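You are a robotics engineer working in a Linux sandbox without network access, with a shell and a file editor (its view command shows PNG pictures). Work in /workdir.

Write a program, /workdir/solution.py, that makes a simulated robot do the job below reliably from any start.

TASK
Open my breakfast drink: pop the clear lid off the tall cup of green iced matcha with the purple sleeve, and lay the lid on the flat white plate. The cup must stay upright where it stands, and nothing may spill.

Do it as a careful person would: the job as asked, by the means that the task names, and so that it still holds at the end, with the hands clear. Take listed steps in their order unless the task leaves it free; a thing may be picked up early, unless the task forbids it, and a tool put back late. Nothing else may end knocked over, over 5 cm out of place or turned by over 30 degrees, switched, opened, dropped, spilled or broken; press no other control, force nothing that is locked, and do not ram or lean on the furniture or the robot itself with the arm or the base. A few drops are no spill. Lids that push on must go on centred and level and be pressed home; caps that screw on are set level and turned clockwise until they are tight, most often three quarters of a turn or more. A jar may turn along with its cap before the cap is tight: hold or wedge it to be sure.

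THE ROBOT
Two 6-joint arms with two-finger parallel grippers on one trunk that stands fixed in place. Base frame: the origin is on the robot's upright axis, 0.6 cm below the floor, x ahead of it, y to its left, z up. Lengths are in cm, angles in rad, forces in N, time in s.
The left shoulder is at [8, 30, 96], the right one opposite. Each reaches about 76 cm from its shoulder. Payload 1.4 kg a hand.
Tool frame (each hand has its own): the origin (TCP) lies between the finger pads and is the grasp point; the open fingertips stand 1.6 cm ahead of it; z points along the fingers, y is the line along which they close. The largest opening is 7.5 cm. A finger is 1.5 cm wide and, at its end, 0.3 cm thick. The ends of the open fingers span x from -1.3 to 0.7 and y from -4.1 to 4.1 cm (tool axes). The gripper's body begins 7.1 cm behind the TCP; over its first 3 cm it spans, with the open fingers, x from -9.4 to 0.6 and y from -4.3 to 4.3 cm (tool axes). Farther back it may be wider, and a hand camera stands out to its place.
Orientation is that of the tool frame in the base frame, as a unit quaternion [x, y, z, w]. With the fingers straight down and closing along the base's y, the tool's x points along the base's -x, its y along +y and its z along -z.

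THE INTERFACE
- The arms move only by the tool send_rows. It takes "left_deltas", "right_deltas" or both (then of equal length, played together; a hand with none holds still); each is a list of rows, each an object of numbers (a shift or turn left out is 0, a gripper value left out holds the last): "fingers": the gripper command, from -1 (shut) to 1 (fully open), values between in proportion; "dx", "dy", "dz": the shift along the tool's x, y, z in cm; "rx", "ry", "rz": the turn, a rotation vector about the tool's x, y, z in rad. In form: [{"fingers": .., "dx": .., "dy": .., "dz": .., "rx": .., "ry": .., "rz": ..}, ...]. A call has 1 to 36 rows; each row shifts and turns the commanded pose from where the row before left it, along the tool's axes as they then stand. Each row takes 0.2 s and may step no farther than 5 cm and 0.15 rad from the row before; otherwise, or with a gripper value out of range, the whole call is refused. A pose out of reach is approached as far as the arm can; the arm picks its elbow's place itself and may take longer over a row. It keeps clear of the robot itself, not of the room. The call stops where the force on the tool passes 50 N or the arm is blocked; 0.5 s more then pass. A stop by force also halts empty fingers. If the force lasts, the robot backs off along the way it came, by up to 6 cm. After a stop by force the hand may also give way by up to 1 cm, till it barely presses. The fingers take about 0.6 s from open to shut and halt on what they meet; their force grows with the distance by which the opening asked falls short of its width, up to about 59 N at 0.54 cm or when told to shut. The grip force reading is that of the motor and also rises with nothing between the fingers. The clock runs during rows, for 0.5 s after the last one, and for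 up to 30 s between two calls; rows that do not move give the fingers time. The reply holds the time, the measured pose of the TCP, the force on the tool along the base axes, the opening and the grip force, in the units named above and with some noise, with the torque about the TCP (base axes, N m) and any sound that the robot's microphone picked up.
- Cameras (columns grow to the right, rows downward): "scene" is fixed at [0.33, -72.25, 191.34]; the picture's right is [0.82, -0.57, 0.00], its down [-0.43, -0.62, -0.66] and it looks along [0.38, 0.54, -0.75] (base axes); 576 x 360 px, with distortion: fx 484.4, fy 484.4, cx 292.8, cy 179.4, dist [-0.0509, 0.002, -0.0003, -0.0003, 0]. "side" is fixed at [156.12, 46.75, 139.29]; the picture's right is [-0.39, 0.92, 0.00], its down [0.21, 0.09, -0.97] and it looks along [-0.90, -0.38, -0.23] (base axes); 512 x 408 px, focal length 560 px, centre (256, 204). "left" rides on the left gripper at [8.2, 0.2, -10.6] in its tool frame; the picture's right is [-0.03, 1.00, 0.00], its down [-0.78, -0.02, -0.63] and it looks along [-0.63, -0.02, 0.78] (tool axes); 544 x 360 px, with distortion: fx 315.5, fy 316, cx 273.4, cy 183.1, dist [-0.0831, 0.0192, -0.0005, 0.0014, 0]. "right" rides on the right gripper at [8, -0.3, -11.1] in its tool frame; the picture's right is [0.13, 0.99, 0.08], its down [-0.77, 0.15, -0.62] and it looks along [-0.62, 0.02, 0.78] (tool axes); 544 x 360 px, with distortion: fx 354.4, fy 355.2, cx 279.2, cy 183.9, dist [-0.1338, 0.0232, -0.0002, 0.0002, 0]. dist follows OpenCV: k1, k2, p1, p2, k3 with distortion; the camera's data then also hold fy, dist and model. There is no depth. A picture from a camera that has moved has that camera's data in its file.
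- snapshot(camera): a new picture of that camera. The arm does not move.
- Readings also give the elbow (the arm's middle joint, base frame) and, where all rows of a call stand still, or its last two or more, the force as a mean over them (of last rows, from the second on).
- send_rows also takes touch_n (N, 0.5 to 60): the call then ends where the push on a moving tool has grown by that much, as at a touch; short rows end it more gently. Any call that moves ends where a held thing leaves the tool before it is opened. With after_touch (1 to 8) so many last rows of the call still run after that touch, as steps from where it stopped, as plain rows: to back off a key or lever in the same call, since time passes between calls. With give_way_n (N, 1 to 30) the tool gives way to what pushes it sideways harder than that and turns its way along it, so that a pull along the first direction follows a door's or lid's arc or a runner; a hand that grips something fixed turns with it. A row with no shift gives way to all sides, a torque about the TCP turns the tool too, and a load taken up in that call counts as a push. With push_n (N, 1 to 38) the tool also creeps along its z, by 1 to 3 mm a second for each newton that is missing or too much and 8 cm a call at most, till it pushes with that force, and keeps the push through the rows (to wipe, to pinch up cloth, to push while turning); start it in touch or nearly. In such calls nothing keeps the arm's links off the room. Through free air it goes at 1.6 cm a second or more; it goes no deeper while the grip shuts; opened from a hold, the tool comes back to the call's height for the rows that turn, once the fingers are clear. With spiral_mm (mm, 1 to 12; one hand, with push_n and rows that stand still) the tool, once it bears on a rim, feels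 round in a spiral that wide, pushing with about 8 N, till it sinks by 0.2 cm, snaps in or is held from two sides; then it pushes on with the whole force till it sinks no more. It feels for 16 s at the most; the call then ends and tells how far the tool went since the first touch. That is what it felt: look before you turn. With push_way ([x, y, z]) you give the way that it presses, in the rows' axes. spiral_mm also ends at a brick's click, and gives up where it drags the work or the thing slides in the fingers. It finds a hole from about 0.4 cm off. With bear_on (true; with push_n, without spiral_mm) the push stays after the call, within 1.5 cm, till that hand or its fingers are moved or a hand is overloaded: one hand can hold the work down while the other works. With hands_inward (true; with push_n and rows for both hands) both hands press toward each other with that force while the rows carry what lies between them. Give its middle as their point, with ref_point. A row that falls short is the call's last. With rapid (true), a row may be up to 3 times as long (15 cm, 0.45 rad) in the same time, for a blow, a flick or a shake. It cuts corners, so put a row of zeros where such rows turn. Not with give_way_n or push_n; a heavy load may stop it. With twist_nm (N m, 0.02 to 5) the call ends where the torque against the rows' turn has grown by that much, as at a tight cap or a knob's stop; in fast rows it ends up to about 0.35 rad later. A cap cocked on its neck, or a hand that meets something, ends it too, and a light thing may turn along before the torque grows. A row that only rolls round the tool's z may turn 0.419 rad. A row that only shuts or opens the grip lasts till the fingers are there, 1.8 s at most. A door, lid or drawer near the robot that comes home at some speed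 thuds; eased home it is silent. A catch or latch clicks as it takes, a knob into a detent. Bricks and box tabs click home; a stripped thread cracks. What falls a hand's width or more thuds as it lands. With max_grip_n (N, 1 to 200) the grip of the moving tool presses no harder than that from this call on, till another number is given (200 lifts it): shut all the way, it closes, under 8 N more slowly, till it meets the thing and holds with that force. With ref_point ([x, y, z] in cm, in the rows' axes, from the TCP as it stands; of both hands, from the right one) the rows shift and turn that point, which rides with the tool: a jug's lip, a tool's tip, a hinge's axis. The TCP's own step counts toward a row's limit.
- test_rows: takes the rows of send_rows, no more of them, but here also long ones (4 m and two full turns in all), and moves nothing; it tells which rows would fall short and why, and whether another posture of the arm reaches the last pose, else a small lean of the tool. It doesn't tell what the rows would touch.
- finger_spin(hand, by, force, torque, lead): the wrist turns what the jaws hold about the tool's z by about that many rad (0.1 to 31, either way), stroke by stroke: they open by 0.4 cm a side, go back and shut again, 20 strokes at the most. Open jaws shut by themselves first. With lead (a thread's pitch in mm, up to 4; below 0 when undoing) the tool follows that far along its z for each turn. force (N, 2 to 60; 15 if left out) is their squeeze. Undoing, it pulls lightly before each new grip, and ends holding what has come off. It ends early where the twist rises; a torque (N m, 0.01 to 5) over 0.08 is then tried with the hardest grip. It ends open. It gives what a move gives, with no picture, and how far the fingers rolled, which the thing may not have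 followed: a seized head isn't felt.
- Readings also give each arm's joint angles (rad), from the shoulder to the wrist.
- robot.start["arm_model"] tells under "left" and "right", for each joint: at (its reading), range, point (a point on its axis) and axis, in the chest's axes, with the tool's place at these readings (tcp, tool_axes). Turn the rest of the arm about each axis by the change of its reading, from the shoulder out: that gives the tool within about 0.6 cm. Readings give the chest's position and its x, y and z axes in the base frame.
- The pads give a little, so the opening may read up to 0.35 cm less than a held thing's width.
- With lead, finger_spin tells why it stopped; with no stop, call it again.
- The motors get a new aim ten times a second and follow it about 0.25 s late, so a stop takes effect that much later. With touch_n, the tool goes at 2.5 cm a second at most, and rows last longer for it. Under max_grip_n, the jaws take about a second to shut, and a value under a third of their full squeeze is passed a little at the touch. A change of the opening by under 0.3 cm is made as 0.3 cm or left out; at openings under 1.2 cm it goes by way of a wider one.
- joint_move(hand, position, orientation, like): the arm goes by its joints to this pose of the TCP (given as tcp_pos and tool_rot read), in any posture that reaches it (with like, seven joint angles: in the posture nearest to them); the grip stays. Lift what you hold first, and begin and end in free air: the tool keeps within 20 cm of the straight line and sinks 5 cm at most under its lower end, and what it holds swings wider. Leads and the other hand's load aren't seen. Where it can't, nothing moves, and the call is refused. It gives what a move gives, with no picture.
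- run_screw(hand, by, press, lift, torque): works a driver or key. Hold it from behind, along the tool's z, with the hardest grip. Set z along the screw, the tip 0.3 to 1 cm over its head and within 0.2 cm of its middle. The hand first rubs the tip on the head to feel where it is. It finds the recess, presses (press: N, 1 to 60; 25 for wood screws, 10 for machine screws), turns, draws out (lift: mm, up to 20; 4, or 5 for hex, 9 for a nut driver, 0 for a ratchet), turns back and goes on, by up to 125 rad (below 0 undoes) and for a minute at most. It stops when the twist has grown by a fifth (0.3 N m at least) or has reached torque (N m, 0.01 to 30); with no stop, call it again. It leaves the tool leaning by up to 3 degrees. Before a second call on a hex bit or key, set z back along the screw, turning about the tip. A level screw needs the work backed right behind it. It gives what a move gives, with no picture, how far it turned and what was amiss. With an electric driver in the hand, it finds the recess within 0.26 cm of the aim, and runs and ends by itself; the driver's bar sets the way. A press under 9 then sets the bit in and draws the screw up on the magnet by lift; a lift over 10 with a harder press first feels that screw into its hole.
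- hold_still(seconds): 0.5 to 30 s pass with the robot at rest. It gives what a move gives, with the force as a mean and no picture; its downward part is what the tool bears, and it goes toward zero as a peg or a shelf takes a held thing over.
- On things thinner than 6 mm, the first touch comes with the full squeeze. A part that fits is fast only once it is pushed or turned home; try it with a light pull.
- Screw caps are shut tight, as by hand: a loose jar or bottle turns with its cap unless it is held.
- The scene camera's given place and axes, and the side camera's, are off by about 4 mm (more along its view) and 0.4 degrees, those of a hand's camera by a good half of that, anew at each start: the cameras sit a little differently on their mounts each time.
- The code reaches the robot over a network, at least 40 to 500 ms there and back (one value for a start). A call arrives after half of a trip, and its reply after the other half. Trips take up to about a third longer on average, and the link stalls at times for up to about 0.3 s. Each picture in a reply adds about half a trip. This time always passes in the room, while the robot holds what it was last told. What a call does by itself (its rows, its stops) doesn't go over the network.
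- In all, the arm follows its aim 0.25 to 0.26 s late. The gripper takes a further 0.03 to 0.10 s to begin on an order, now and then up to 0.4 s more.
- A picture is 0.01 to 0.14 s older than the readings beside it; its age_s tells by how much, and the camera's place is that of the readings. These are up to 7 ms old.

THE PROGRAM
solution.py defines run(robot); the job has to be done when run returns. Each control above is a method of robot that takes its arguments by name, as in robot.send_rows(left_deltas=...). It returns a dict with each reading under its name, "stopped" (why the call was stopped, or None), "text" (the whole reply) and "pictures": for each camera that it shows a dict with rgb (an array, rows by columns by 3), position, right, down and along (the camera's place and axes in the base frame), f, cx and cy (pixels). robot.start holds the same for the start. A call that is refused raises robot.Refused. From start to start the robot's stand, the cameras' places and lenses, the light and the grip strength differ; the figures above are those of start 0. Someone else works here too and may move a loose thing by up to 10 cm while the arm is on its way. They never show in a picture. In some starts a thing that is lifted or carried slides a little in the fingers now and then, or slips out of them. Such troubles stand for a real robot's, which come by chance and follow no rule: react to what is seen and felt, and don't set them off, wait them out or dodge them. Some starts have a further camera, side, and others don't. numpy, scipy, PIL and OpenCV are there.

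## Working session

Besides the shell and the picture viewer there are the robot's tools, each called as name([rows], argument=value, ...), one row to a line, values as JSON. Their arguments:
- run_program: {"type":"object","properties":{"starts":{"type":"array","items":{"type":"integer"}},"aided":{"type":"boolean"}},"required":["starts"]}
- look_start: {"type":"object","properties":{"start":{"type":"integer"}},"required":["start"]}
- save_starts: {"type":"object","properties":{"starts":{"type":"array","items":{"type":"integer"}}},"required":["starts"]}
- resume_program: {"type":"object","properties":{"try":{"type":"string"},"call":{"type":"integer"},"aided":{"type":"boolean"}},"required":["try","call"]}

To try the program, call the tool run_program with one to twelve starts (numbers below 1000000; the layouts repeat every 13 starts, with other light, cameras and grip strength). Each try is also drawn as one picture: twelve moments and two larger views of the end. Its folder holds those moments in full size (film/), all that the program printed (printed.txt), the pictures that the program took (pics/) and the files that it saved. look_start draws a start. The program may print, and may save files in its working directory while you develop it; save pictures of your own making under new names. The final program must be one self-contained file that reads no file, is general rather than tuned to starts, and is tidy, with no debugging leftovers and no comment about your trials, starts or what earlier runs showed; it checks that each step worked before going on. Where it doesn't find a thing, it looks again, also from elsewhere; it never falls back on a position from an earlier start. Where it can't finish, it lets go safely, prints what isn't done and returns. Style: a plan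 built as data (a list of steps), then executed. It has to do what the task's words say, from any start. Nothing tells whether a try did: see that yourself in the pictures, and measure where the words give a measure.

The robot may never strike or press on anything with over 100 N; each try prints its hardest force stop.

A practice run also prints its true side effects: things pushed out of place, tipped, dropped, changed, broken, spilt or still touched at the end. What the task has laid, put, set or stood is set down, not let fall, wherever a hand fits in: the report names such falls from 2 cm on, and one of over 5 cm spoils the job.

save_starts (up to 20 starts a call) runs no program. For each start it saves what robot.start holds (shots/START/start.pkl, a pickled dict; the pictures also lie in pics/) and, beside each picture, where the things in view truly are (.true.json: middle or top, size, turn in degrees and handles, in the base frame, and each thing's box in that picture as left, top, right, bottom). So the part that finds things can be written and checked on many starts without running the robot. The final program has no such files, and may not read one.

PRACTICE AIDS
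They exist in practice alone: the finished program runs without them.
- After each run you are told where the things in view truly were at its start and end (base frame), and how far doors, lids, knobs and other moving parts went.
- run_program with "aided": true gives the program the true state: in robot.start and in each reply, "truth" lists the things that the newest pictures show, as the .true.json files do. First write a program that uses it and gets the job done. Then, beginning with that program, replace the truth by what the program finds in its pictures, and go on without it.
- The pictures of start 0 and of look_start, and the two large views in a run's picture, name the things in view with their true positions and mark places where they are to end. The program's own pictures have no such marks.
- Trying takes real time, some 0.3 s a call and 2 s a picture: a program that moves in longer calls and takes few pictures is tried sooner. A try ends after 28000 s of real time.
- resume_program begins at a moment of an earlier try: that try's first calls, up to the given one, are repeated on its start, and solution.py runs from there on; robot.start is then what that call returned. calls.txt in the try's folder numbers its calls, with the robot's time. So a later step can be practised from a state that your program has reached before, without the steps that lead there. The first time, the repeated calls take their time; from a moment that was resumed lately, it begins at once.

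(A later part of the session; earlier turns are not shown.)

View /workdir/runs/036_start3010/film.png

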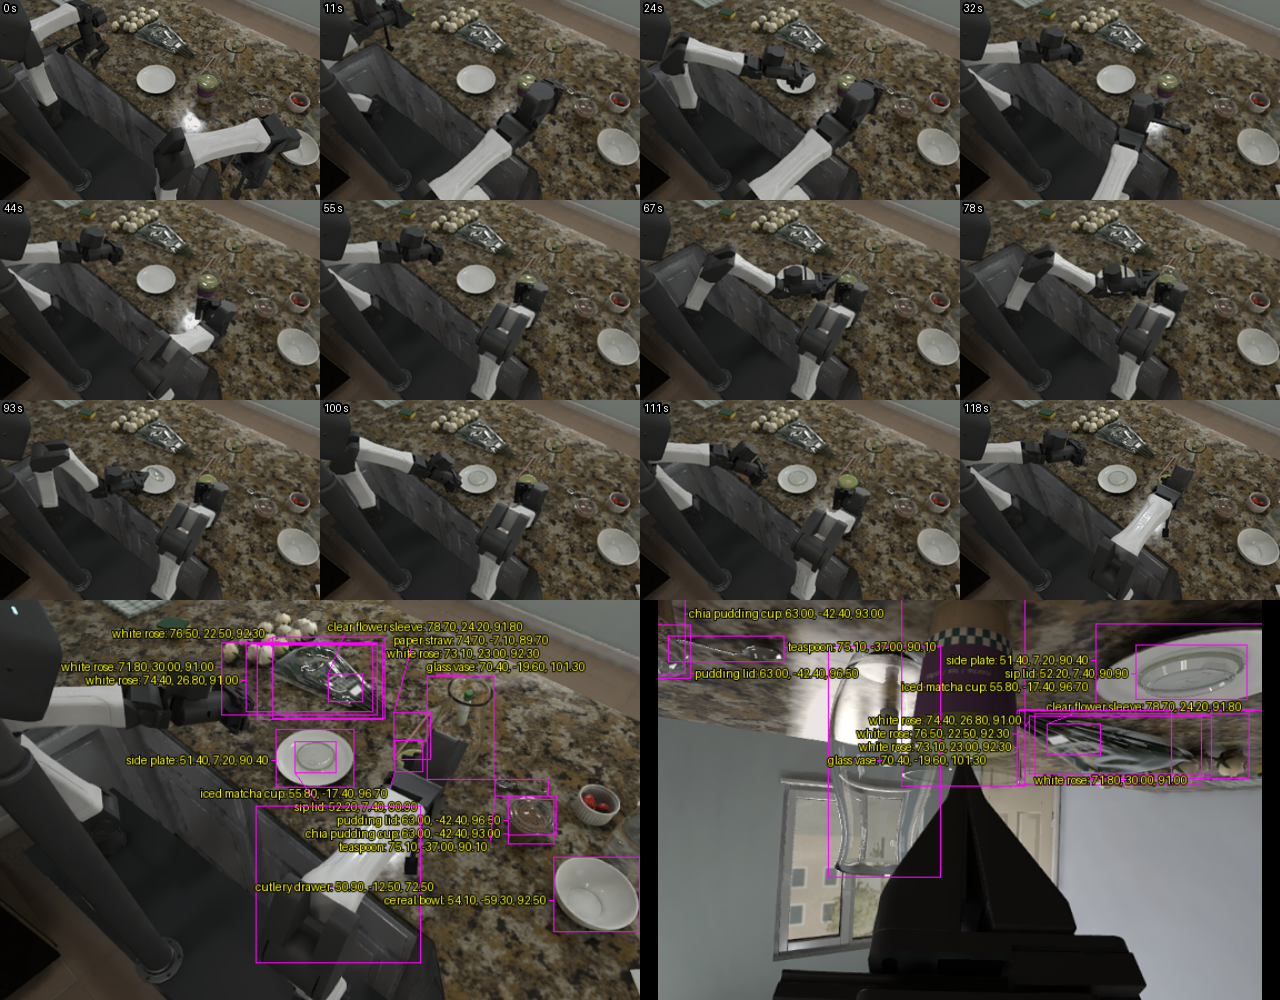

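run_program(starts=[41007,52318,63429,74530,85641,96752,107863,218974,329085,430196,541207,652318])

```text
start 41007: the program ran to its end; ended at 128 s after 82 calls; force stops 0; side effects: none; picture: runs/037_start41007/film.png
truly, at the start (base frame, cm): iced matcha cup middle [67.2, -3.3, 100.5], turned 93.0 degrees; side plate middle [58.7, 21.7, 93.9], turned 93.0 degrees; towel drawer middle [58.4, 58.8, 75.3], slid to 0.0 (shut 0.0, open 38.6); cutlery drawer middle [61.5, 1.0, 75.3], slid to 0.0 (shut 0.0, open 38.6)
truly, at the end (base frame, cm): iced matcha cup middle [67.0, -3.2, 100.5], turned 93.0 degrees; sip lid middle [58.5, 21.9, 94.4], turned 122.0 degrees; side plate middle [58.7, 21.7, 93.9], turned 93.0 degrees; pudding lid middle [78.2, -28.1, 100.3], turned 108.0 degrees; glass vase middle [82.8, -6.3, 105.0], turned 95.0 degrees; chia pudding cup middle [78.2, -28.1, 96.6], turned 108.0 degrees; paper straw middle [77.3, 8.9, 93.1], turned 156.0 degrees; teaspoon middle [89.4, -24.4, 93.5], turned 151.0 degrees; cutlery drawer middle [61.5, 1.0, 75.3], slid to 0.0 (shut 0.0, open 38.6); cereal bowl middle [71.0, -50.7, 96.5], turned 96.0 degrees
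truly, parts that move: towel drawer slides from 0 (shut) to 386 (open) mm: 0 at the start, 0 to 0 on the way, 0 at the end; cutlery drawer slides from 0 (shut) to 386 (open) mm: 0 at the start, 0 to 0 on the way, 0 at the end
Done: the lid lies on the plate and the cup stands upright.

start 52318: the program ran to its end; ended at 152 s after 92 calls; force stops 0; side effects: none; picture: runs/037_start52318/film.png
truly, at the start (base frame, cm): iced matcha cup middle [60.0, -8.0, 98.8], turned 95.0 degrees; fork middle [46.8, -22.0, 72.7], turned -175.0 degrees; fork middle [46.5, -18.1, 72.7], turned -175.0 degrees; fork middle [46.1, -14.1, 72.7], turned -175.0 degrees; spoon middle [45.5, -6.2, 72.4], turned -175.0 degrees; cutlery tray middle [45.6, -8.2, 72.8], turned 95.0 degrees; cutlery drawer middle [48.0, -4.5, 74.0], slid to 6.33 (shut 0.0, open 38.0); spoon middle [45.0, -0.8, 72.4], turned -175.0 degrees; cereal bowl middle [56.6, -51.8, 94.9], turned 113.0 degrees; spoon middle [44.6, 4.6, 72.4], turned -175.0 degrees; towel drawer middle [49.6, 52.8, 74.0], slid to 0.0 (shut 0.0, open 38.0); sip lid middle [60.0, -8.0, 106.6], turned 95.0 degrees; side plate middle [50.9, 16.3, 92.3], turned 95.0 degrees; chia pudding cup middle [71.6, -32.1, 95.0], turned 110.0 degrees; white rose middle [68.1, 42.5, 93.0], turned 107.0 degrees; pudding lid middle [71.6, -32.1, 98.6], turned 110.0 degrees
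truly, at the end (base frame, cm): iced matcha cup middle [60.1, -8.0, 98.8], turned 95.0 degrees; sip lid middle [50.1, 17.1, 92.8], turned 119.0 degrees; side plate middle [50.9, 16.3, 92.3], turned 95.0 degrees; pudding lid middle [71.6, -32.1, 98.6], turned 110.0 degrees; chia pudding cup middle [71.6, -32.1, 95.0], turned 110.0 degrees; paper straw middle [72.1, 4.3, 91.6], turned -155.0 degrees; fork middle [46.5, -18.1, 72.7], turned -175.0 degrees; cutlery drawer middle [48.0, -4.5, 74.0], slid to 6.33 (shut 0.0, open 38.0); fork middle [46.1, -14.1, 72.7], turned -175.0 degrees; fork middle [46.8, -22.0, 72.7], turned -175.0 degrees; cutlery tray middle [45.6, -8.2, 72.8], turned 95.0 degrees; cereal bowl middle [56.6, -51.8, 94.9], turned 113.0 degrees; spoon middle [45.5, -6.2, 72.4], turned -175.0 degrees; glass vase middle [86.4, -12.1, 104.1], turned 65.0 degrees; spoon middle [45.0, -0.8, 72.4], turned -175.0 degrees; white rose middle [70.6, 35.6, 94.3], turned 85.0 degrees
truly, parts that move: cutlery drawer slides from 0 (shut) to 380 (open) mm: 63.3 at the start, 63.3 to 63.3 on the way, 63.3 at the end; towel drawer slides from 0 (shut) to 380 (open) mm: 0 at the start, 0 to 0 on the way, 0 at the end
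Done: the lid lies on the plate and the cup stands upright.

start 63429: the program ran to its end; ended at 132 s after 83 calls; force stops 0; side effects: none; picture: runs/037_start63429/film.png
truly, at the start (base frame, cm): iced matcha cup middle [64.5, -21.2, 97.9], turned 84.0 degrees; fork middle [51.9, -32.6, 72.1], turned 174.0 degrees; fork middle [52.3, -28.7, 72.1], turned 174.0 degrees; fork middle [52.8, -24.8, 72.1], turned 174.0 degrees; spoon middle [53.6, -17.0, 71.9], turned 174.0 degrees; cutlery tray middle [53.4, -18.9, 72.4], turned 84.0 degrees; towel drawer middle [66.0, 39.4, 73.5], slid to 0.0 (shut 0.0, open 37.3); cutlery drawer middle [56.4, -15.8, 73.5], slid to 3.39 (shut 0.0, open 37.3); side plate middle [60.4, 4.0, 91.4], turned 84.0 degrees; spoon middle [54.8, -6.3, 71.9], turned 174.0 degrees; sip lid middle [64.5, -21.2, 105.5], turned 84.0 degrees; white rose middle [82.2, 25.9, 92.1], turned 96.0 degrees; white rose middle [83.2, 18.8, 93.3], turned 50.0 degrees; chia pudding cup middle [71.0, -46.6, 94.1], turned 99.0 degrees; pudding lid middle [71.0, -46.6, 97.7], turned 99.0 degrees
truly, at the end (base frame, cm): iced matcha cup middle [64.5, -21.2, 97.9], turned 84.0 degrees; sip lid middle [60.0, 5.5, 92.0], turned 111.0 degrees; side plate middle [60.4, 4.0, 91.4], turned 84.0 degrees; pudding lid middle [71.0, -46.6, 97.7], turned 99.0 degrees; glass vase middle [79.1, -27.7, 102.0], turned 48.0 degrees; chia pudding cup middle [71.0, -46.6, 94.1], turned 99.0 degrees; fork middle [52.3, -28.7, 72.1], turned 174.0 degrees; fork middle [51.9, -32.6, 72.1], turned 174.0 degrees; fork middle [52.8, -24.8, 72.1], turned 174.0 degrees; cutlery drawer middle [56.4, -15.8, 73.5], slid to 3.39 (shut 0.0, open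 37.3); cutlery tray middle [53.4, -18.9, 72.4], turned 84.0 degrees; spoon middle [53.6, -17.0, 71.9], turned 174.0 degrees; cereal bowl middle [60.9, -64.5, 93.7], turned 132.0 degrees; white rose middle [83.2, 18.8, 93.3], turned 50.0 degrees; teaspoon middle [86.0, -51.1, 91.2], turned -164.0 degrees; paper straw middle [85.8, -7.9, 90.8], turned -168.0 degrees
truly, parts that move: towel drawer slides from 0 (shut) to 373 (open) mm: 0 at the start, 0 to 0 on the way, 0 at the end; cutlery drawer slides from 0 (shut) to 373 (open) mm: 33.9 at the start, 33.9 to 33.9 on the way, 33.9 at the end
Done: the lid lies on the plate and the cup stands upright.

start 74530: the program ran to its end; ended at 133 s after 92 calls; force stops 0; side effects: none; picture: runs/037_start74530/film.png
truly, at the start (base frame, cm): iced matcha cup middle [59.2, -17.2, 99.9], turned 87.0 degrees; side plate middle [53.5, 8.1, 93.3], turned 87.0 degrees; cereal bowl middle [53.4, -66.5, 95.9], turned 63.0 degrees; towel drawer middle [57.0, 44.5, 75.0], slid to 0.0 (shut 0.0, open 38.0); pudding lid middle [67.5, -42.6, 99.7], turned 102.0 degrees; chia pudding cup middle [67.5, -42.6, 96.0], turned 102.0 degrees; white rose middle [75.2, 24.6, 95.3], turned 93.0 degrees
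truly, at the end (base frame, cm): iced matcha cup middle [59.2, -17.1, 99.9], turned 87.0 degrees; sip lid middle [52.9, 8.7, 93.8], turned 110.0 degrees; side plate middle [53.5, 8.1, 93.3], turned 87.0 degrees; pudding lid middle [67.5, -42.6, 99.7], turned 102.0 degrees; glass vase middle [77.2, -21.9, 103.9], turned 103.0 degrees; chia pudding cup middle [67.5, -42.6, 96.0], turned 102.0 degrees; paper straw middle [69.5, -5.4, 92.6], turned -168.0 degrees; cutlery drawer middle [54.1, -12.4, 75.0], slid to 0.0 (shut 0.0, open 38.0); teaspoon middle [80.8, -37.8, 93.1], turned -173.0 degrees; white rose middle [75.2, 24.6, 95.3], turned 93.0 degrees
truly, parts that move: towel drawer slides from 0 (shut) to 380 (open) mm: 0 at the start, 0 to 0 on the way, 0 at the end; cutlery drawer slides from 0 (shut) to 380 (open) mm: 0 at the start, 0 to 0 on the way, 0 at the end
Done: the lid lies on the plate and the cup stands upright.

start 85641: the program ran to its end; ended at 114 s after 82 calls; force stops 0; side effects: none; picture: runs/037_start85641/film.png
truly, at the start (base frame, cm): iced matcha cup middle [56.6, -17.7, 101.1], turned 83.0 degrees; cereal bowl middle [47.9, -65.5, 96.8], turned 115.0 degrees; side plate middle [52.5, 8.6, 94.4], turned 83.0 degrees; pudding lid middle [63.3, -44.3, 100.9], turned 98.0 degrees; chia pudding cup middle [63.3, -44.3, 97.2], turned 98.0 degrees; towel drawer middle [58.6, 45.5, 75.7], slid to 0.0 (shut 0.0, open 38.9); sip lid middle [56.6, -17.7, 109.1], turned 83.0 degrees
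truly, at the end (base frame, cm): iced matcha cup middle [56.8, -17.6, 101.1], turned 86.0 degrees; sip lid middle [51.7, 9.3, 95.0], turned 112.0 degrees; side plate middle [52.5, 8.6, 94.4], turned 83.0 degrees; pudding lid middle [63.3, -44.3, 100.9], turned 98.0 degrees; glass vase middle [72.7, -22.9, 105.5], turned 117.0 degrees; chia pudding cup middle [63.3, -44.3, 97.2], turned 98.0 degrees; cutlery drawer middle [51.8, -12.5, 75.7], slid to 0.0 (shut 0.0, open 38.9); paper straw middle [73.2, -2.9, 93.7], turned -156.0 degrees; teaspoon middle [79.8, -43.7, 94.2], turned 153.0 degrees; cereal bowl middle [47.9, -65.5, 96.8], turned 115.0 degrees
truly, parts that move: towel drawer slides from 0 (shut) to 389 (open) mm: 0 at the start, 0 to 0 on the way, 0 at the end; cutlery drawer slides from 0 (shut) to 389 (open) mm: 0 at the start, 0 to 0 on the way, 0 at the end
Done: the lid lies on the plate and the cup stands upright.

start 96752: the program ran to its end; ended at 127 s after 85 calls; force stops 0; side effects: none; picture: runs/037_start96752/film.png
truly, at the start (base frame, cm): iced matcha cup middle [60.0, -8.0, 98.8], turned 95.0 degrees; fork middle [46.8, -22.0, 72.7], turned -175.0 degrees; fork middle [46.5, -18.1, 72.7], turned -175.0 degrees; fork middle [46.1, -14.1, 72.7], turned -175.0 degrees; spoon middle [45.5, -6.2, 72.4], turned -175.0 degrees; cutlery tray middle [45.6, -8.2, 72.8], turned 95.0 degrees; cutlery drawer middle [48.0, -4.5, 74.0], slid to 6.33 (shut 0.0, open 38.0); cereal bowl middle [56.6, -51.8, 94.9], turned 113.0 degrees; spoon middle [45.0, -0.8, 72.4], turned -175.0 degrees; spoon middle [44.6, 4.6, 72.4], turned -175.0 degrees; towel drawer middle [49.6, 52.8, 74.0], slid to 0.0 (shut 0.0, open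 38.0); sip lid middle [60.0, -8.0, 106.6], turned 95.0 degrees; side plate middle [50.9, 16.3, 92.3], turned 95.0 degrees; chia pudding cup middle [71.6, -32.1, 95.0], turned 110.0 degrees; white rose middle [68.1, 42.5, 93.0], turned 107.0 degrees; pudding lid middle [71.6, -32.1, 98.6], turned 110.0 degrees
truly, at the end (base frame, cm): iced matcha cup middle [60.0, -8.0, 98.8], turned 95.0 degrees; sip lid middle [50.2, 17.4, 92.8], turned 119.0 degrees; side plate middle [51.0, 16.3, 92.3], turned 95.0 degrees; pudding lid middle [71.6, -32.1, 98.6], turned 110.0 degrees; chia pudding cup middle [71.6, -32.1, 95.0], turned 110.0 degrees; paper straw middle [72.1, 4.3, 91.6], turned -155.0 degrees; fork middle [46.5, -18.1, 72.7], turned -175.0 degrees; fork middle [46.1, -14.1, 72.7], turned -175.0 degrees; cutlery drawer middle [48.0, -4.5, 74.0], slid to 6.33 (shut 0.0, open 38.0); fork middle [46.8, -22.0, 72.7], turned -175.0 degrees; cutlery tray middle [45.6, -8.2, 72.8], turned 95.0 degrees; spoon middle [45.5, -6.2, 72.4], turned -175.0 degrees; cereal bowl middle [56.6, -51.8, 94.9], turned 113.0 degrees; glass vase middle [86.4, -12.1, 104.1], turned 65.0 degrees; spoon middle [45.0, -0.8, 72.4], turned -175.0 degrees; white rose middle [70.6, 35.6, 94.3], turned 85.0 degrees
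truly, parts that move: cutlery drawer slides from 0 (shut) to 380 (open) mm: 63.3 at the start, 63.3 to 63.3 on the way, 63.3 at the end; towel drawer slides from 0 (shut) to 380 (open) mm: 0 at the start, 0 to 0 on the way, 0 at the end
Done: the lid lies on the plate and the cup stands upright.

start 107863: the program ran to its end; ended at 127 s after 87 calls; force stops 0; side effects: none; picture: runs/037_start107863/film.png
truly, at the start (base frame, cm): iced matcha cup middle [64.5, -21.2, 97.9], turned 84.0 degrees; fork middle [51.9, -32.6, 72.1], turned 174.0 degrees; fork middle [52.3, -28.7, 72.1], turned 174.0 degrees; fork middle [52.8, -24.8, 72.1], turned 174.0 degrees; cutlery tray middle [53.4, -18.9, 72.4], turned 84.0 degrees; towel drawer middle [66.0, 39.4, 73.5], slid to 0.0 (shut 0.0, open 37.3); side plate middle [60.4, 4.0, 91.4], turned 84.0 degrees; cutlery drawer middle [56.4, -15.8, 73.5], slid to 3.39 (shut 0.0, open 37.3); spoon middle [54.8, -6.3, 71.9], turned 174.0 degrees; sip lid middle [64.5, -21.2, 105.5], turned 84.0 degrees; white rose middle [83.2, 18.8, 93.3], turned 50.0 degrees; white rose middle [82.2, 25.9, 92.1], turned 96.0 degrees; chia pudding cup middle [71.0, -46.6, 94.1], turned 99.0 degrees
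truly, at the end (base frame, cm): iced matcha cup middle [64.7, -21.1, 97.9], turned 84.0 degrees; sip lid middle [59.9, 4.9, 92.0], turned 109.0 degrees; side plate middle [60.4, 4.0, 91.4], turned 84.0 degrees; pudding lid middle [71.0, -46.6, 97.7], turned 99.0 degrees; glass vase middle [79.1, -27.7, 102.0], turned 48.0 degrees; chia pudding cup middle [71.0, -46.6, 94.1], turned 99.0 degrees; cutlery drawer middle [56.4, -15.8, 73.5], slid to 3.39 (shut 0.0, open 37.3); cutlery tray middle [53.4, -18.9, 72.4], turned 84.0 degrees; spoon middle [53.6, -17.0, 71.9], turned 174.0 degrees; white rose middle [83.2, 18.8, 93.3], turned 50.0 degrees; spoon middle [54.2, -11.6, 71.9], turned 174.0 degrees; cereal bowl middle [60.9, -64.5, 93.7], turned 132.0 degrees; clear flower sleeve middle [88.9, 19.8, 92.7], its own corners [[92.9, 6.9, 92.0], [102.4, 30.7, 94.8], [77.5, 33.2, 93.1], [82.4, 7.9, 91.6]], 89% lying open; teaspoon middle [86.0, -51.1, 91.2], turned -164.0 degrees; white rose middle [86.7, 18.6, 93.3], turned 138.0 degrees; paper straw middle [85.8, -7.9, 90.8], turned -168.0 degrees
truly, parts that move: towel drawer slides from 0 (shut) to 373 (open) mm: 0 at the start, 0 to 0 on the way, 0 at the end; cutlery drawer slides from 0 (shut) to 373 (open) mm: 33.9 at the start, 33.9 to 33.9 on the way, 33.9 at the end
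Done: the lid lies on the plate and the cup stands upright.

start 218974: the program ran to its end; ended at 121 s after 88 calls; force stops 0; side effects: none; picture: runs/037_start218974/film.png
truly, at the start (base frame, cm): iced matcha cup middle [64.5, -21.2, 97.9], turned 84.0 degrees; fork middle [51.9, -32.6, 72.1], turned 174.0 degrees; fork middle [52.3, -28.7, 72.1], turned 174.0 degrees; fork middle [52.8, -24.8, 72.1], turned 174.0 degrees; spoon middle [53.6, -17.0, 71.9], turned 174.0 degrees; cutlery tray middle [53.4, -18.9, 72.4], turned 84.0 degrees; towel drawer middle [66.0, 39.4, 73.5], slid to 0.0 (shut 0.0, open 37.3); side plate middle [60.4, 4.0, 91.4], turned 84.0 degrees; cutlery drawer middle [56.4, -15.8, 73.5], slid to 3.39 (shut 0.0, open 37.3); spoon middle [54.8, -6.3, 71.9], turned 174.0 degrees; sip lid middle [64.5, -21.2, 105.5], turned 84.0 degrees; white rose middle [83.2, 18.8, 93.3], turned 50.0 degrees; white rose middle [82.2, 25.9, 92.1], turned 96.0 degrees; chia pudding cup middle [71.0, -46.6, 94.1], turned 99.0 degrees; pudding lid middle [71.0, -46.6, 97.7], turned 99.0 degrees
truly, at the end (base frame, cm): iced matcha cup middle [64.6, -21.2, 97.9], turned 83.0 degrees; sip lid middle [59.7, 4.7, 92.0], turned 108.0 degrees; side plate middle [60.4, 4.0, 91.4], turned 84.0 degrees; pudding lid middle [71.0, -46.6, 97.7], turned 99.0 degrees; glass vase middle [79.1, -27.7, 102.0], turned 48.0 degrees; chia pudding cup middle [71.0, -46.6, 94.1], turned 99.0 degrees; fork middle [52.3, -28.7, 72.1], turned 174.0 degrees; fork middle [52.8, -24.8, 72.1], turned 174.0 degrees; cutlery drawer middle [56.4, -15.8, 73.5], slid to 3.39 (shut 0.0, open 37.3); cutlery tray middle [53.4, -18.9, 72.4], turned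 84.0 degrees; spoon middle [53.6, -17.0, 71.9], turned 174.0 degrees; white rose middle [83.2, 18.8, 93.3], turned 50.0 degrees; cereal bowl middle [60.9, -64.5, 93.7], turned 132.0 degrees; clear flower sleeve middle [88.9, 19.8, 92.7], its own corners [[92.9, 6.9, 92.0], [102.4, 30.7, 94.8], [77.5, 33.2, 93.1], [82.4, 7.9, 91.6]], 89% lying open; white rose middle [86.7, 18.6, 93.3], turned 138.0 degrees; spoon middle [54.8, -6.3, 71.9], turned 174.0 degrees
truly, parts that move: towel drawer slides from 0 (shut) to 373 (open) mm: 0 at the start, 0 to 0 on the way, 0 at the end; cutlery drawer slides from 0 (shut) to 373 (open) mm: 33.9 at the start, 33.9 to 33.9 on the way, 33.9 at the end
Done: the lid lies on the plate and the cup stands upright.

start 329085: the program ran to its end; ended at 136 s after 86 calls; force stops 0; side effects: none; picture: runs/037_start329085/film.png
truly, at the start (base frame, cm): iced matcha cup middle [58.0, -12.1, 100.7], turned 90.0 degrees; side plate middle [50.9, 13.4, 94.0], turned 90.0 degrees; cereal bowl middle [56.0, -55.8, 96.5], turned 86.0 degrees; towel drawer middle [52.8, 50.6, 75.4], slid to 0.0 (shut 0.0, open 38.8); white rose middle [72.8, 31.3, 95.8], turned 61.0 degrees; pudding lid middle [67.6, -37.7, 100.5], turned 105.0 degrees
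truly, at the end (base frame, cm): iced matcha cup middle [58.0, -12.1, 100.7], turned 90.0 degrees; sip lid middle [50.1, 14.3, 94.6], turned 115.0 degrees; side plate middle [50.9, 13.4, 94.0], turned 90.0 degrees; pudding lid middle [67.6, -37.7, 100.5], turned 105.0 degrees; chia pudding cup middle [67.6, -37.7, 96.8], turned 105.0 degrees; glass vase middle [77.0, -15.8, 105.2], turned 58.0 degrees; cutlery drawer middle [52.5, -7.5, 75.4], slid to 0.0 (shut 0.0, open 38.8); paper straw middle [70.8, 4.4, 93.3], turned -178.0 degrees; cereal bowl middle [56.0, -55.8, 96.5], turned 86.0 degrees; teaspoon middle [82.8, -34.9, 93.7], turned 107.0 degrees; white rose middle [72.8, 31.3, 95.8], turned 61.0 degrees
truly, parts that move: towel drawer slides from 0 (shut) to 388 (open) mm: 0 at the start, 0 to 0 on the way, 0 at the end; cutlery drawer slides from 0 (shut) to 388 (open) mm: 0 at the start, 0 to 0 on the way, 0 at the end
Done: the lid lies on the plate and the cup stands upright.

start 430196: the program ran to its end; ended at 136 s after 91 calls; force stops 0; side effects: none; picture: runs/037_start430196/film.png
truly, at the start (base frame, cm): iced matcha cup middle [62.8, -18.2, 99.5], turned 86.0 degrees; cutlery drawer middle [57.8, -13.4, 74.7], slid to 0.0 (shut 0.0, open 38.0); side plate middle [57.5, 7.2, 92.9], turned 86.0 degrees; towel drawer middle [61.7, 43.5, 74.7], slid to 0.0 (shut 0.0, open 38.0); sip lid middle [62.8, -18.2, 107.3], turned 86.0 degrees
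truly, at the end (base frame, cm): iced matcha cup middle [63.0, -18.1, 99.5], turned 84.0 degrees; sip lid middle [57.3, 7.8, 93.5], turned 111.0 degrees; side plate middle [57.5, 7.2, 92.9], turned 86.0 degrees; pudding lid middle [70.6, -43.8, 99.3], turned 101.0 degrees; chia pudding cup middle [70.6, -43.8, 95.7], turned 101.0 degrees; cutlery drawer middle [57.8, -13.4, 74.7], slid to 0.0 (shut 0.0, open 38.0); glass vase middle [85.5, -26.3, 104.0], turned 38.0 degrees; cereal bowl middle [59.8, -58.4, 95.6], turned 82.0 degrees; paper straw middle [81.2, -10.4, 92.2], turned -151.0 degrees; teaspoon middle [84.3, -41.9, 92.6], turned 153.0 degrees; white rose middle [79.9, 23.3, 94.9], turned 79.0 degrees
truly, parts that move: cutlery drawer slides from 0 (shut) to 380 (open) mm: 0 at the start, 0 to 0 on the way, 0 at the end; towel drawer slides from 0 (shut) to 380 (open) mm: 0 at the start, 0 to 0 on the way, 0 at the end
Done: the lid lies on the plate and the cup stands upright.

start 541207: the program ran to its end; ended at 151 s after 92 calls; force stops 0; side effects: none; picture: runs/037_start541207/film.png
truly, at the start (base frame, cm): iced matcha cup middle [67.1, -5.5, 101.1], turned 90.0 degrees; fork middle [55.4, -18.2, 74.3], turned -180.0 degrees; fork middle [55.4, -14.3, 74.3], turned -180.0 degrees; fork middle [55.4, -10.4, 74.3], turned -180.0 degrees; side plate middle [59.8, 20.0, 94.5], turned 90.0 degrees; spoon middle [55.3, 8.1, 74.1], turned -180.0 degrees; spoon middle [55.4, -2.6, 74.1], turned -180.0 degrees; cutlery tray middle [55.4, -4.6, 74.4], turned 90.0 degrees; spoon middle [55.3, 2.7, 74.1], turned -180.0 degrees; cutlery drawer middle [58.1, -1.0, 75.7], slid to 3.55 (shut 0.0, open 38.9); towel drawer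 middle [61.3, 57.4, 75.7], slid to 0.0 (shut 0.0, open 38.9); cereal bowl middle [66.1, -49.1, 96.8], turned 54.0 degrees
truly, at the end (base frame, cm): iced matcha cup middle [67.2, -5.5, 101.1], turned 90.0 degrees; sip lid middle [59.8, 20.3, 95.0], turned 120.0 degrees; side plate middle [59.8, 20.0, 94.5], turned 90.0 degrees; pudding lid middle [77.0, -31.0, 100.9], turned 105.0 degrees; chia pudding cup middle [77.0, -31.0, 97.2], turned 105.0 degrees; glass vase middle [90.4, -8.0, 106.5], turned 68.0 degrees; paper straw middle [77.8, 9.3, 93.7], turned -169.0 degrees; cereal bowl middle [66.1, -49.1, 96.8], turned 54.0 degrees; cutlery drawer middle [58.1, -1.0, 75.7], slid to 3.55 (shut 0.0, open 38.9); cutlery tray middle [55.4, -4.6, 74.4], turned 90.0 degrees; spoon middle [55.4, -2.6, 74.1], turned -180.0 degrees; spoon middle [55.3, 2.7, 74.1], turned -180.0 degrees; white rose middle [81.6, 38.2, 96.3], turned 60.0 degrees; teaspoon middle [95.2, -31.4, 94.2], turned -157.0 degrees; spoon middle [55.3, 8.1, 74.1], turned -180.0 degrees
truly, parts that move: cutlery drawer slides from 0 (shut) to 389 (open) mm: 35.5 at the start, 35.5 to 35.5 on the way, 35.5 at the end; towel drawer slides from 0 (shut) to 389 (open) mm: 0 at the start, 0 to 0 on the way, 0 at the end
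Done: the lid lies on the plate and the cup stands upright.

start 652318: the program ran to its end; ended at 126 s after 80 calls; force stops 0; side effects: none; picture: runs/037_start652318/film.png
truly, at the start (base frame, cm): iced matcha cup middle [67.1, -5.5, 101.1], turned 90.0 degrees; fork middle [55.4, -18.2, 74.3], turned -180.0 degrees; fork middle [55.4, -14.3, 74.3], turned -180.0 degrees; side plate middle [59.8, 20.0, 94.5], turned 90.0 degrees; spoon middle [55.3, 8.1, 74.1], turned -180.0 degrees; spoon middle [55.4, -2.6, 74.1], turned -180.0 degrees; cutlery tray middle [55.4, -4.6, 74.4], turned 90.0 degrees; spoon middle [55.3, 2.7, 74.1], turned -180.0 degrees; cutlery drawer middle [58.1, -1.0, 75.7], slid to 3.55 (shut 0.0, open 38.9); towel drawer middle [61.3, 57.4, 75.7], slid to 0.0 (shut 0.0, open 38.9); cereal bowl middle [66.1, -49.1, 96.8], turned 54.0 degrees
truly, at the end (base frame, cm): iced matcha cup middle [67.1, -5.5, 101.1], turned 91.0 degrees; sip lid middle [59.3, 20.1, 95.0], turned 119.0 degrees; side plate middle [59.8, 20.0, 94.5], turned 90.0 degrees; pudding lid middle [77.0, -31.0, 100.9], turned 105.0 degrees; chia pudding cup middle [77.0, -31.0, 97.2], turned 105.0 degrees; glass vase middle [90.4, -8.0, 106.5], turned 68.0 degrees; paper straw middle [77.8, 9.3, 93.7], turned -169.0 degrees; fork middle [55.4, -14.3, 74.3], turned -180.0 degrees; fork middle [55.4, -18.2, 74.3], turned -180.0 degrees; fork middle [55.4, -10.4, 74.3], turned -180.0 degrees; cutlery drawer middle [58.1, -1.0, 75.7], slid to 3.55 (shut 0.0, open 38.9); cutlery tray middle [55.4, -4.6, 74.4], turned 90.0 degrees; cereal bowl middle [66.1, -49.1, 96.8], turned 54.0 degrees; spoon middle [55.4, -2.6, 74.1], turned -180.0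 degrees; spoon middle [55.3, 2.7, 74.1], turned -180.0 degrees; teaspoon middle [95.2, -31.4, 94.2], turned -157.0 degrees
truly, parts that move: cutlery drawer slides from 0 (shut) to 389 (open) mm: 35.5 at the start, 35.5 to 35.5 on the way, 35.5 at the end; towel drawer slides from 0 (shut) to 389 (open) mm: 0 at the start, 0 to 0 on the way, 0 at the end
Done: the lid lies on the plate and the cup stands upright.
```

```bash
cd /workdir; cmp solution.py runs/037_start652318/solution.py && cmp solution.py runs/036_start3001/solution.py && echo "same as tried"; cat runs/03[67]_*/printed.txt | sort | uniq -c; echo; grep -n "#" solution.py; sed -n '/def lay_lid/,$p' solution.py
```

```text
same as tried
     24 Done: the lid lies on the plate and the cup stands upright.

19:# The things. Heights count from the counter.
27:# The hand and the arm.
31:JOINT_STIFFNESS = np.array([80., 80., 80., 10., 10., 10.]) * 100  # N cm per rad
35:# Views of the cup: the height aimed at, the camera's distance, the hand's pitch and its roll.
71:# ---------------------------------------------------------------- seeing
214:    state = np.r_[middle, 0, 0, 0]  # middle, tilt, and the turn of the chequered band
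226:        # A sheen blurs the two sides, so they count for little where the corners show.
304:# ---------------------------------------------------------------- moving
320:        self.low[2] = self.rest[2] - np.arccos(unit(upper_arm) @ unit(forearm)) + .2  # the elbow stays bent
353:        self.cup = None  # the middle of the cup's foot, as this arm sees it
354:        self.joints, self.way = self.chain.rest, 0  # `way` is the sense of each joint's last motion
525:# ---------------------------------------------------------------- the job
536:        self.at_work = set()  # the arms whose fingers are at a thing
    def lay_lid(self):
        """Rest the lid's far edge on the plate, then tip the loosened fingers till the near edge slides off."""
        arm = self.left
        arm.follow([self.over_plate(*stage) for stage in ((7, .2), (5.5, .24), (4.4, .3))], step=.8)
        arm.fingers(1.5)
        arm.follow([self.over_plate(*stage) for stage in ((3.4, .45), (2.7, .6), (2.5, .8))], step=.2)
        self.withdraw(arm, rise=3)

    def withdraw(self, arm, rise=0):
        back = -heading(bearing(arm.pose()[1][:, 2]))
        arm.shift(3 * back + rise * UP, step=.4)
        arm.shift(5 * back + 7 * UP, step=1.5)
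        self.at_work.remove(arm)

    def release_lid(self):
        """Take the left hand off the lid, after setting it down if it is carried."""
        arm = self.left
        if arm not in self.at_work:
            return
        if self.lid_is_off and arm.width > EMPTY:
            self.lay_lid()
        else:
            arm.fingers(3, strict=False)
            self.withdraw(arm)

    def release_cup(self):
        """Ease the grip, then slip the fingers down the cup's taper so that they can't drag it along."""
        arm = self.right
        if arm not in self.at_work:
            return
        if not arm.is_open():
            for opening in (WIDEST - 1, WIDEST - .5, WIDEST):
                arm.fingers(opening, strict=False)
        if not arm.is_open():
            raise Trouble('the right hand does not open')
        place, axes = arm.pose()
        dipped = axes @ Rotation.from_rotvec([0, .06, 0]).as_matrix()
        arm.line(place - .8 * heading(self.hold_yaw) - .7 * UP, dipped, step=.08)
        self.withdraw(arm, rise=.7)

    def check_cup(self):
        arm, before = self.right, self.right.cup
        arm.fingers(0)
        axis = arm.look_at_cup(self.hold_yaw - .2, *LEVEL)[2]
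        if (arm.pose()[1] @ axis)[2] < np.cos(.15) or np.linalg.norm(arm.cup - before) > 2.5:
            raise Trouble('the cup does not stand upright where it stood')

    def check_lid(self):
        view, plate = self.look_at_plate(self.plate)
        plate = plate or self.plate
        if not fit_lid(view, plate.centre, plate.radius - LID_RADIUS + .5):
            raise Trouble('the lid is not on the plate')

    def clear_hands(self):
        for release in (self.release_lid, self.release_cup):
            try:
                release()
            except Trouble as trouble:
                print(f'While letting go: {trouble}.')


Step = namedtuple('Step', 'name action fallback')


def make_plan(job):
    """The steps in order. After trouble in one, the hands let go and the plan goes on from its fallback."""
    return [
        Step('raise the arms', job.raise_arms, 'raise the arms'),
        Step('find the cup', job.find_cup, None),
        Step('sight the cup from the left', job.sight_from_left, 'find the cup'),
        Step('find the plate', job.find_plate, 'find the cup'),
        Step('sight the cup from the right', job.sight_from_right, 'find the cup'),
        Step('hold the cup', job.hold_cup, 'find the cup'),
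        Step('pinch the rim', job.pinch_rim, 'find the cup'),
        Step('pop the lid off', job.pop_lid, 'find the cup'),
        Step('carry the lid over the plate', job.carry_lid, 'let go of the cup'),
        Step('lay the lid on the plate', job.lay_lid, 'let go of the cup'),
        Step('let go of the cup', job.release_cup, 'let go of the cup'),
        Step('check the cup', job.check_cup, None),
        Step('check the lid', job.check_lid, None),
    ]


def execute(plan, job, retries=5):
    names, index = [step.name for step in plan], 0
    while index < len(plan):
        step = plan[index]
        try:
            step.action()
            index += 1
        except Trouble as trouble:
            print(f'Could not {step.name}: {trouble}.')
            job.clear_hands()
            if not (step.fallback and retries):
                print('Not done: ' + ', '.join(names[index:]) + '.')
                return
            index, retries = names.index(step.fallback), retries - 1
    print('Done: the lid lies on the plate and the cup stands upright.')


def run(robot):
    job = Job(robot)
    execute(make_plan(job), job)
```

View /workdir/runs/037_start652318/film.png

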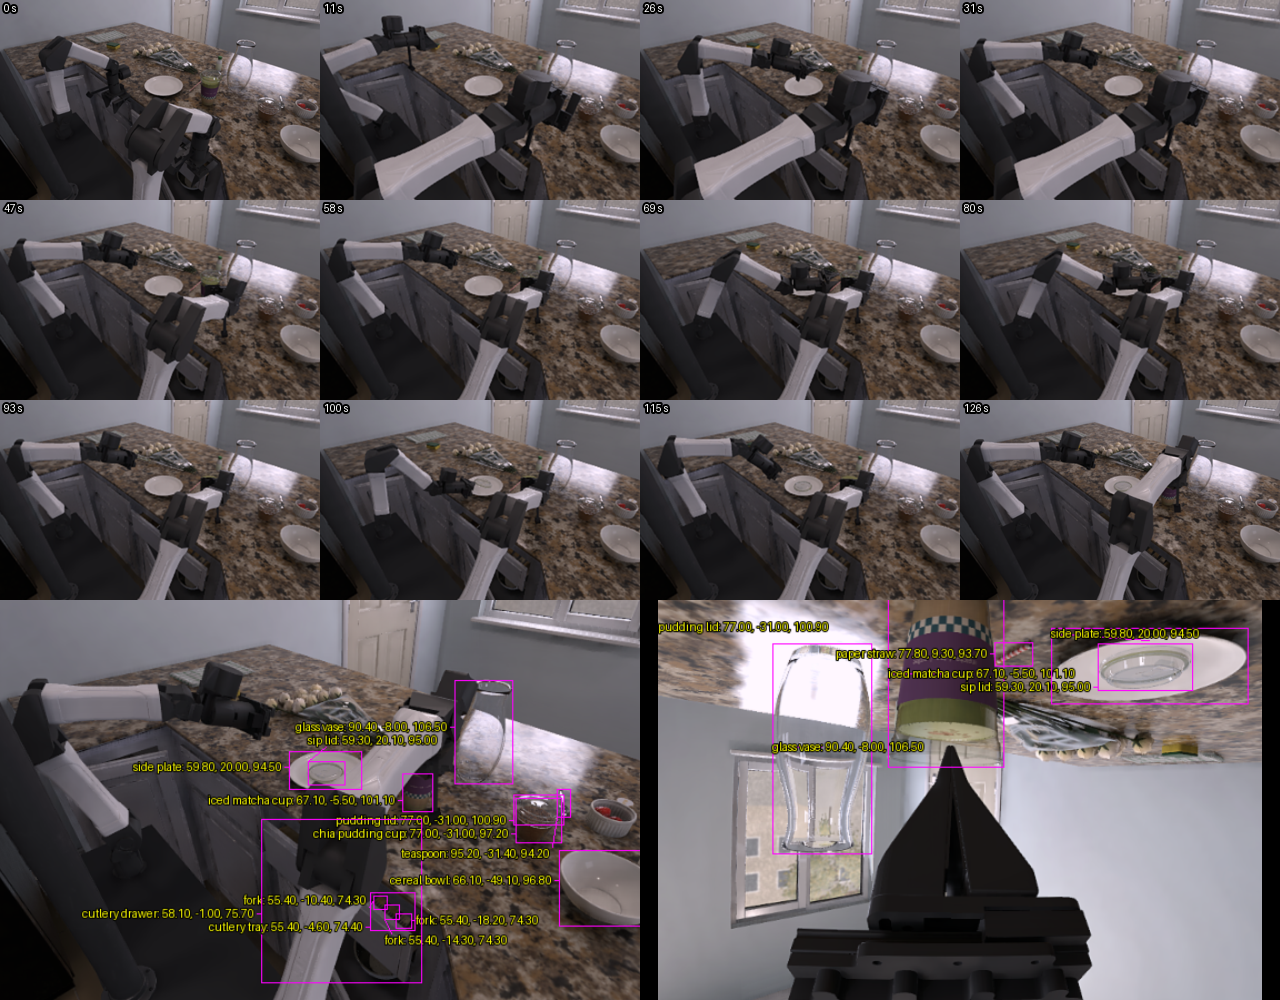

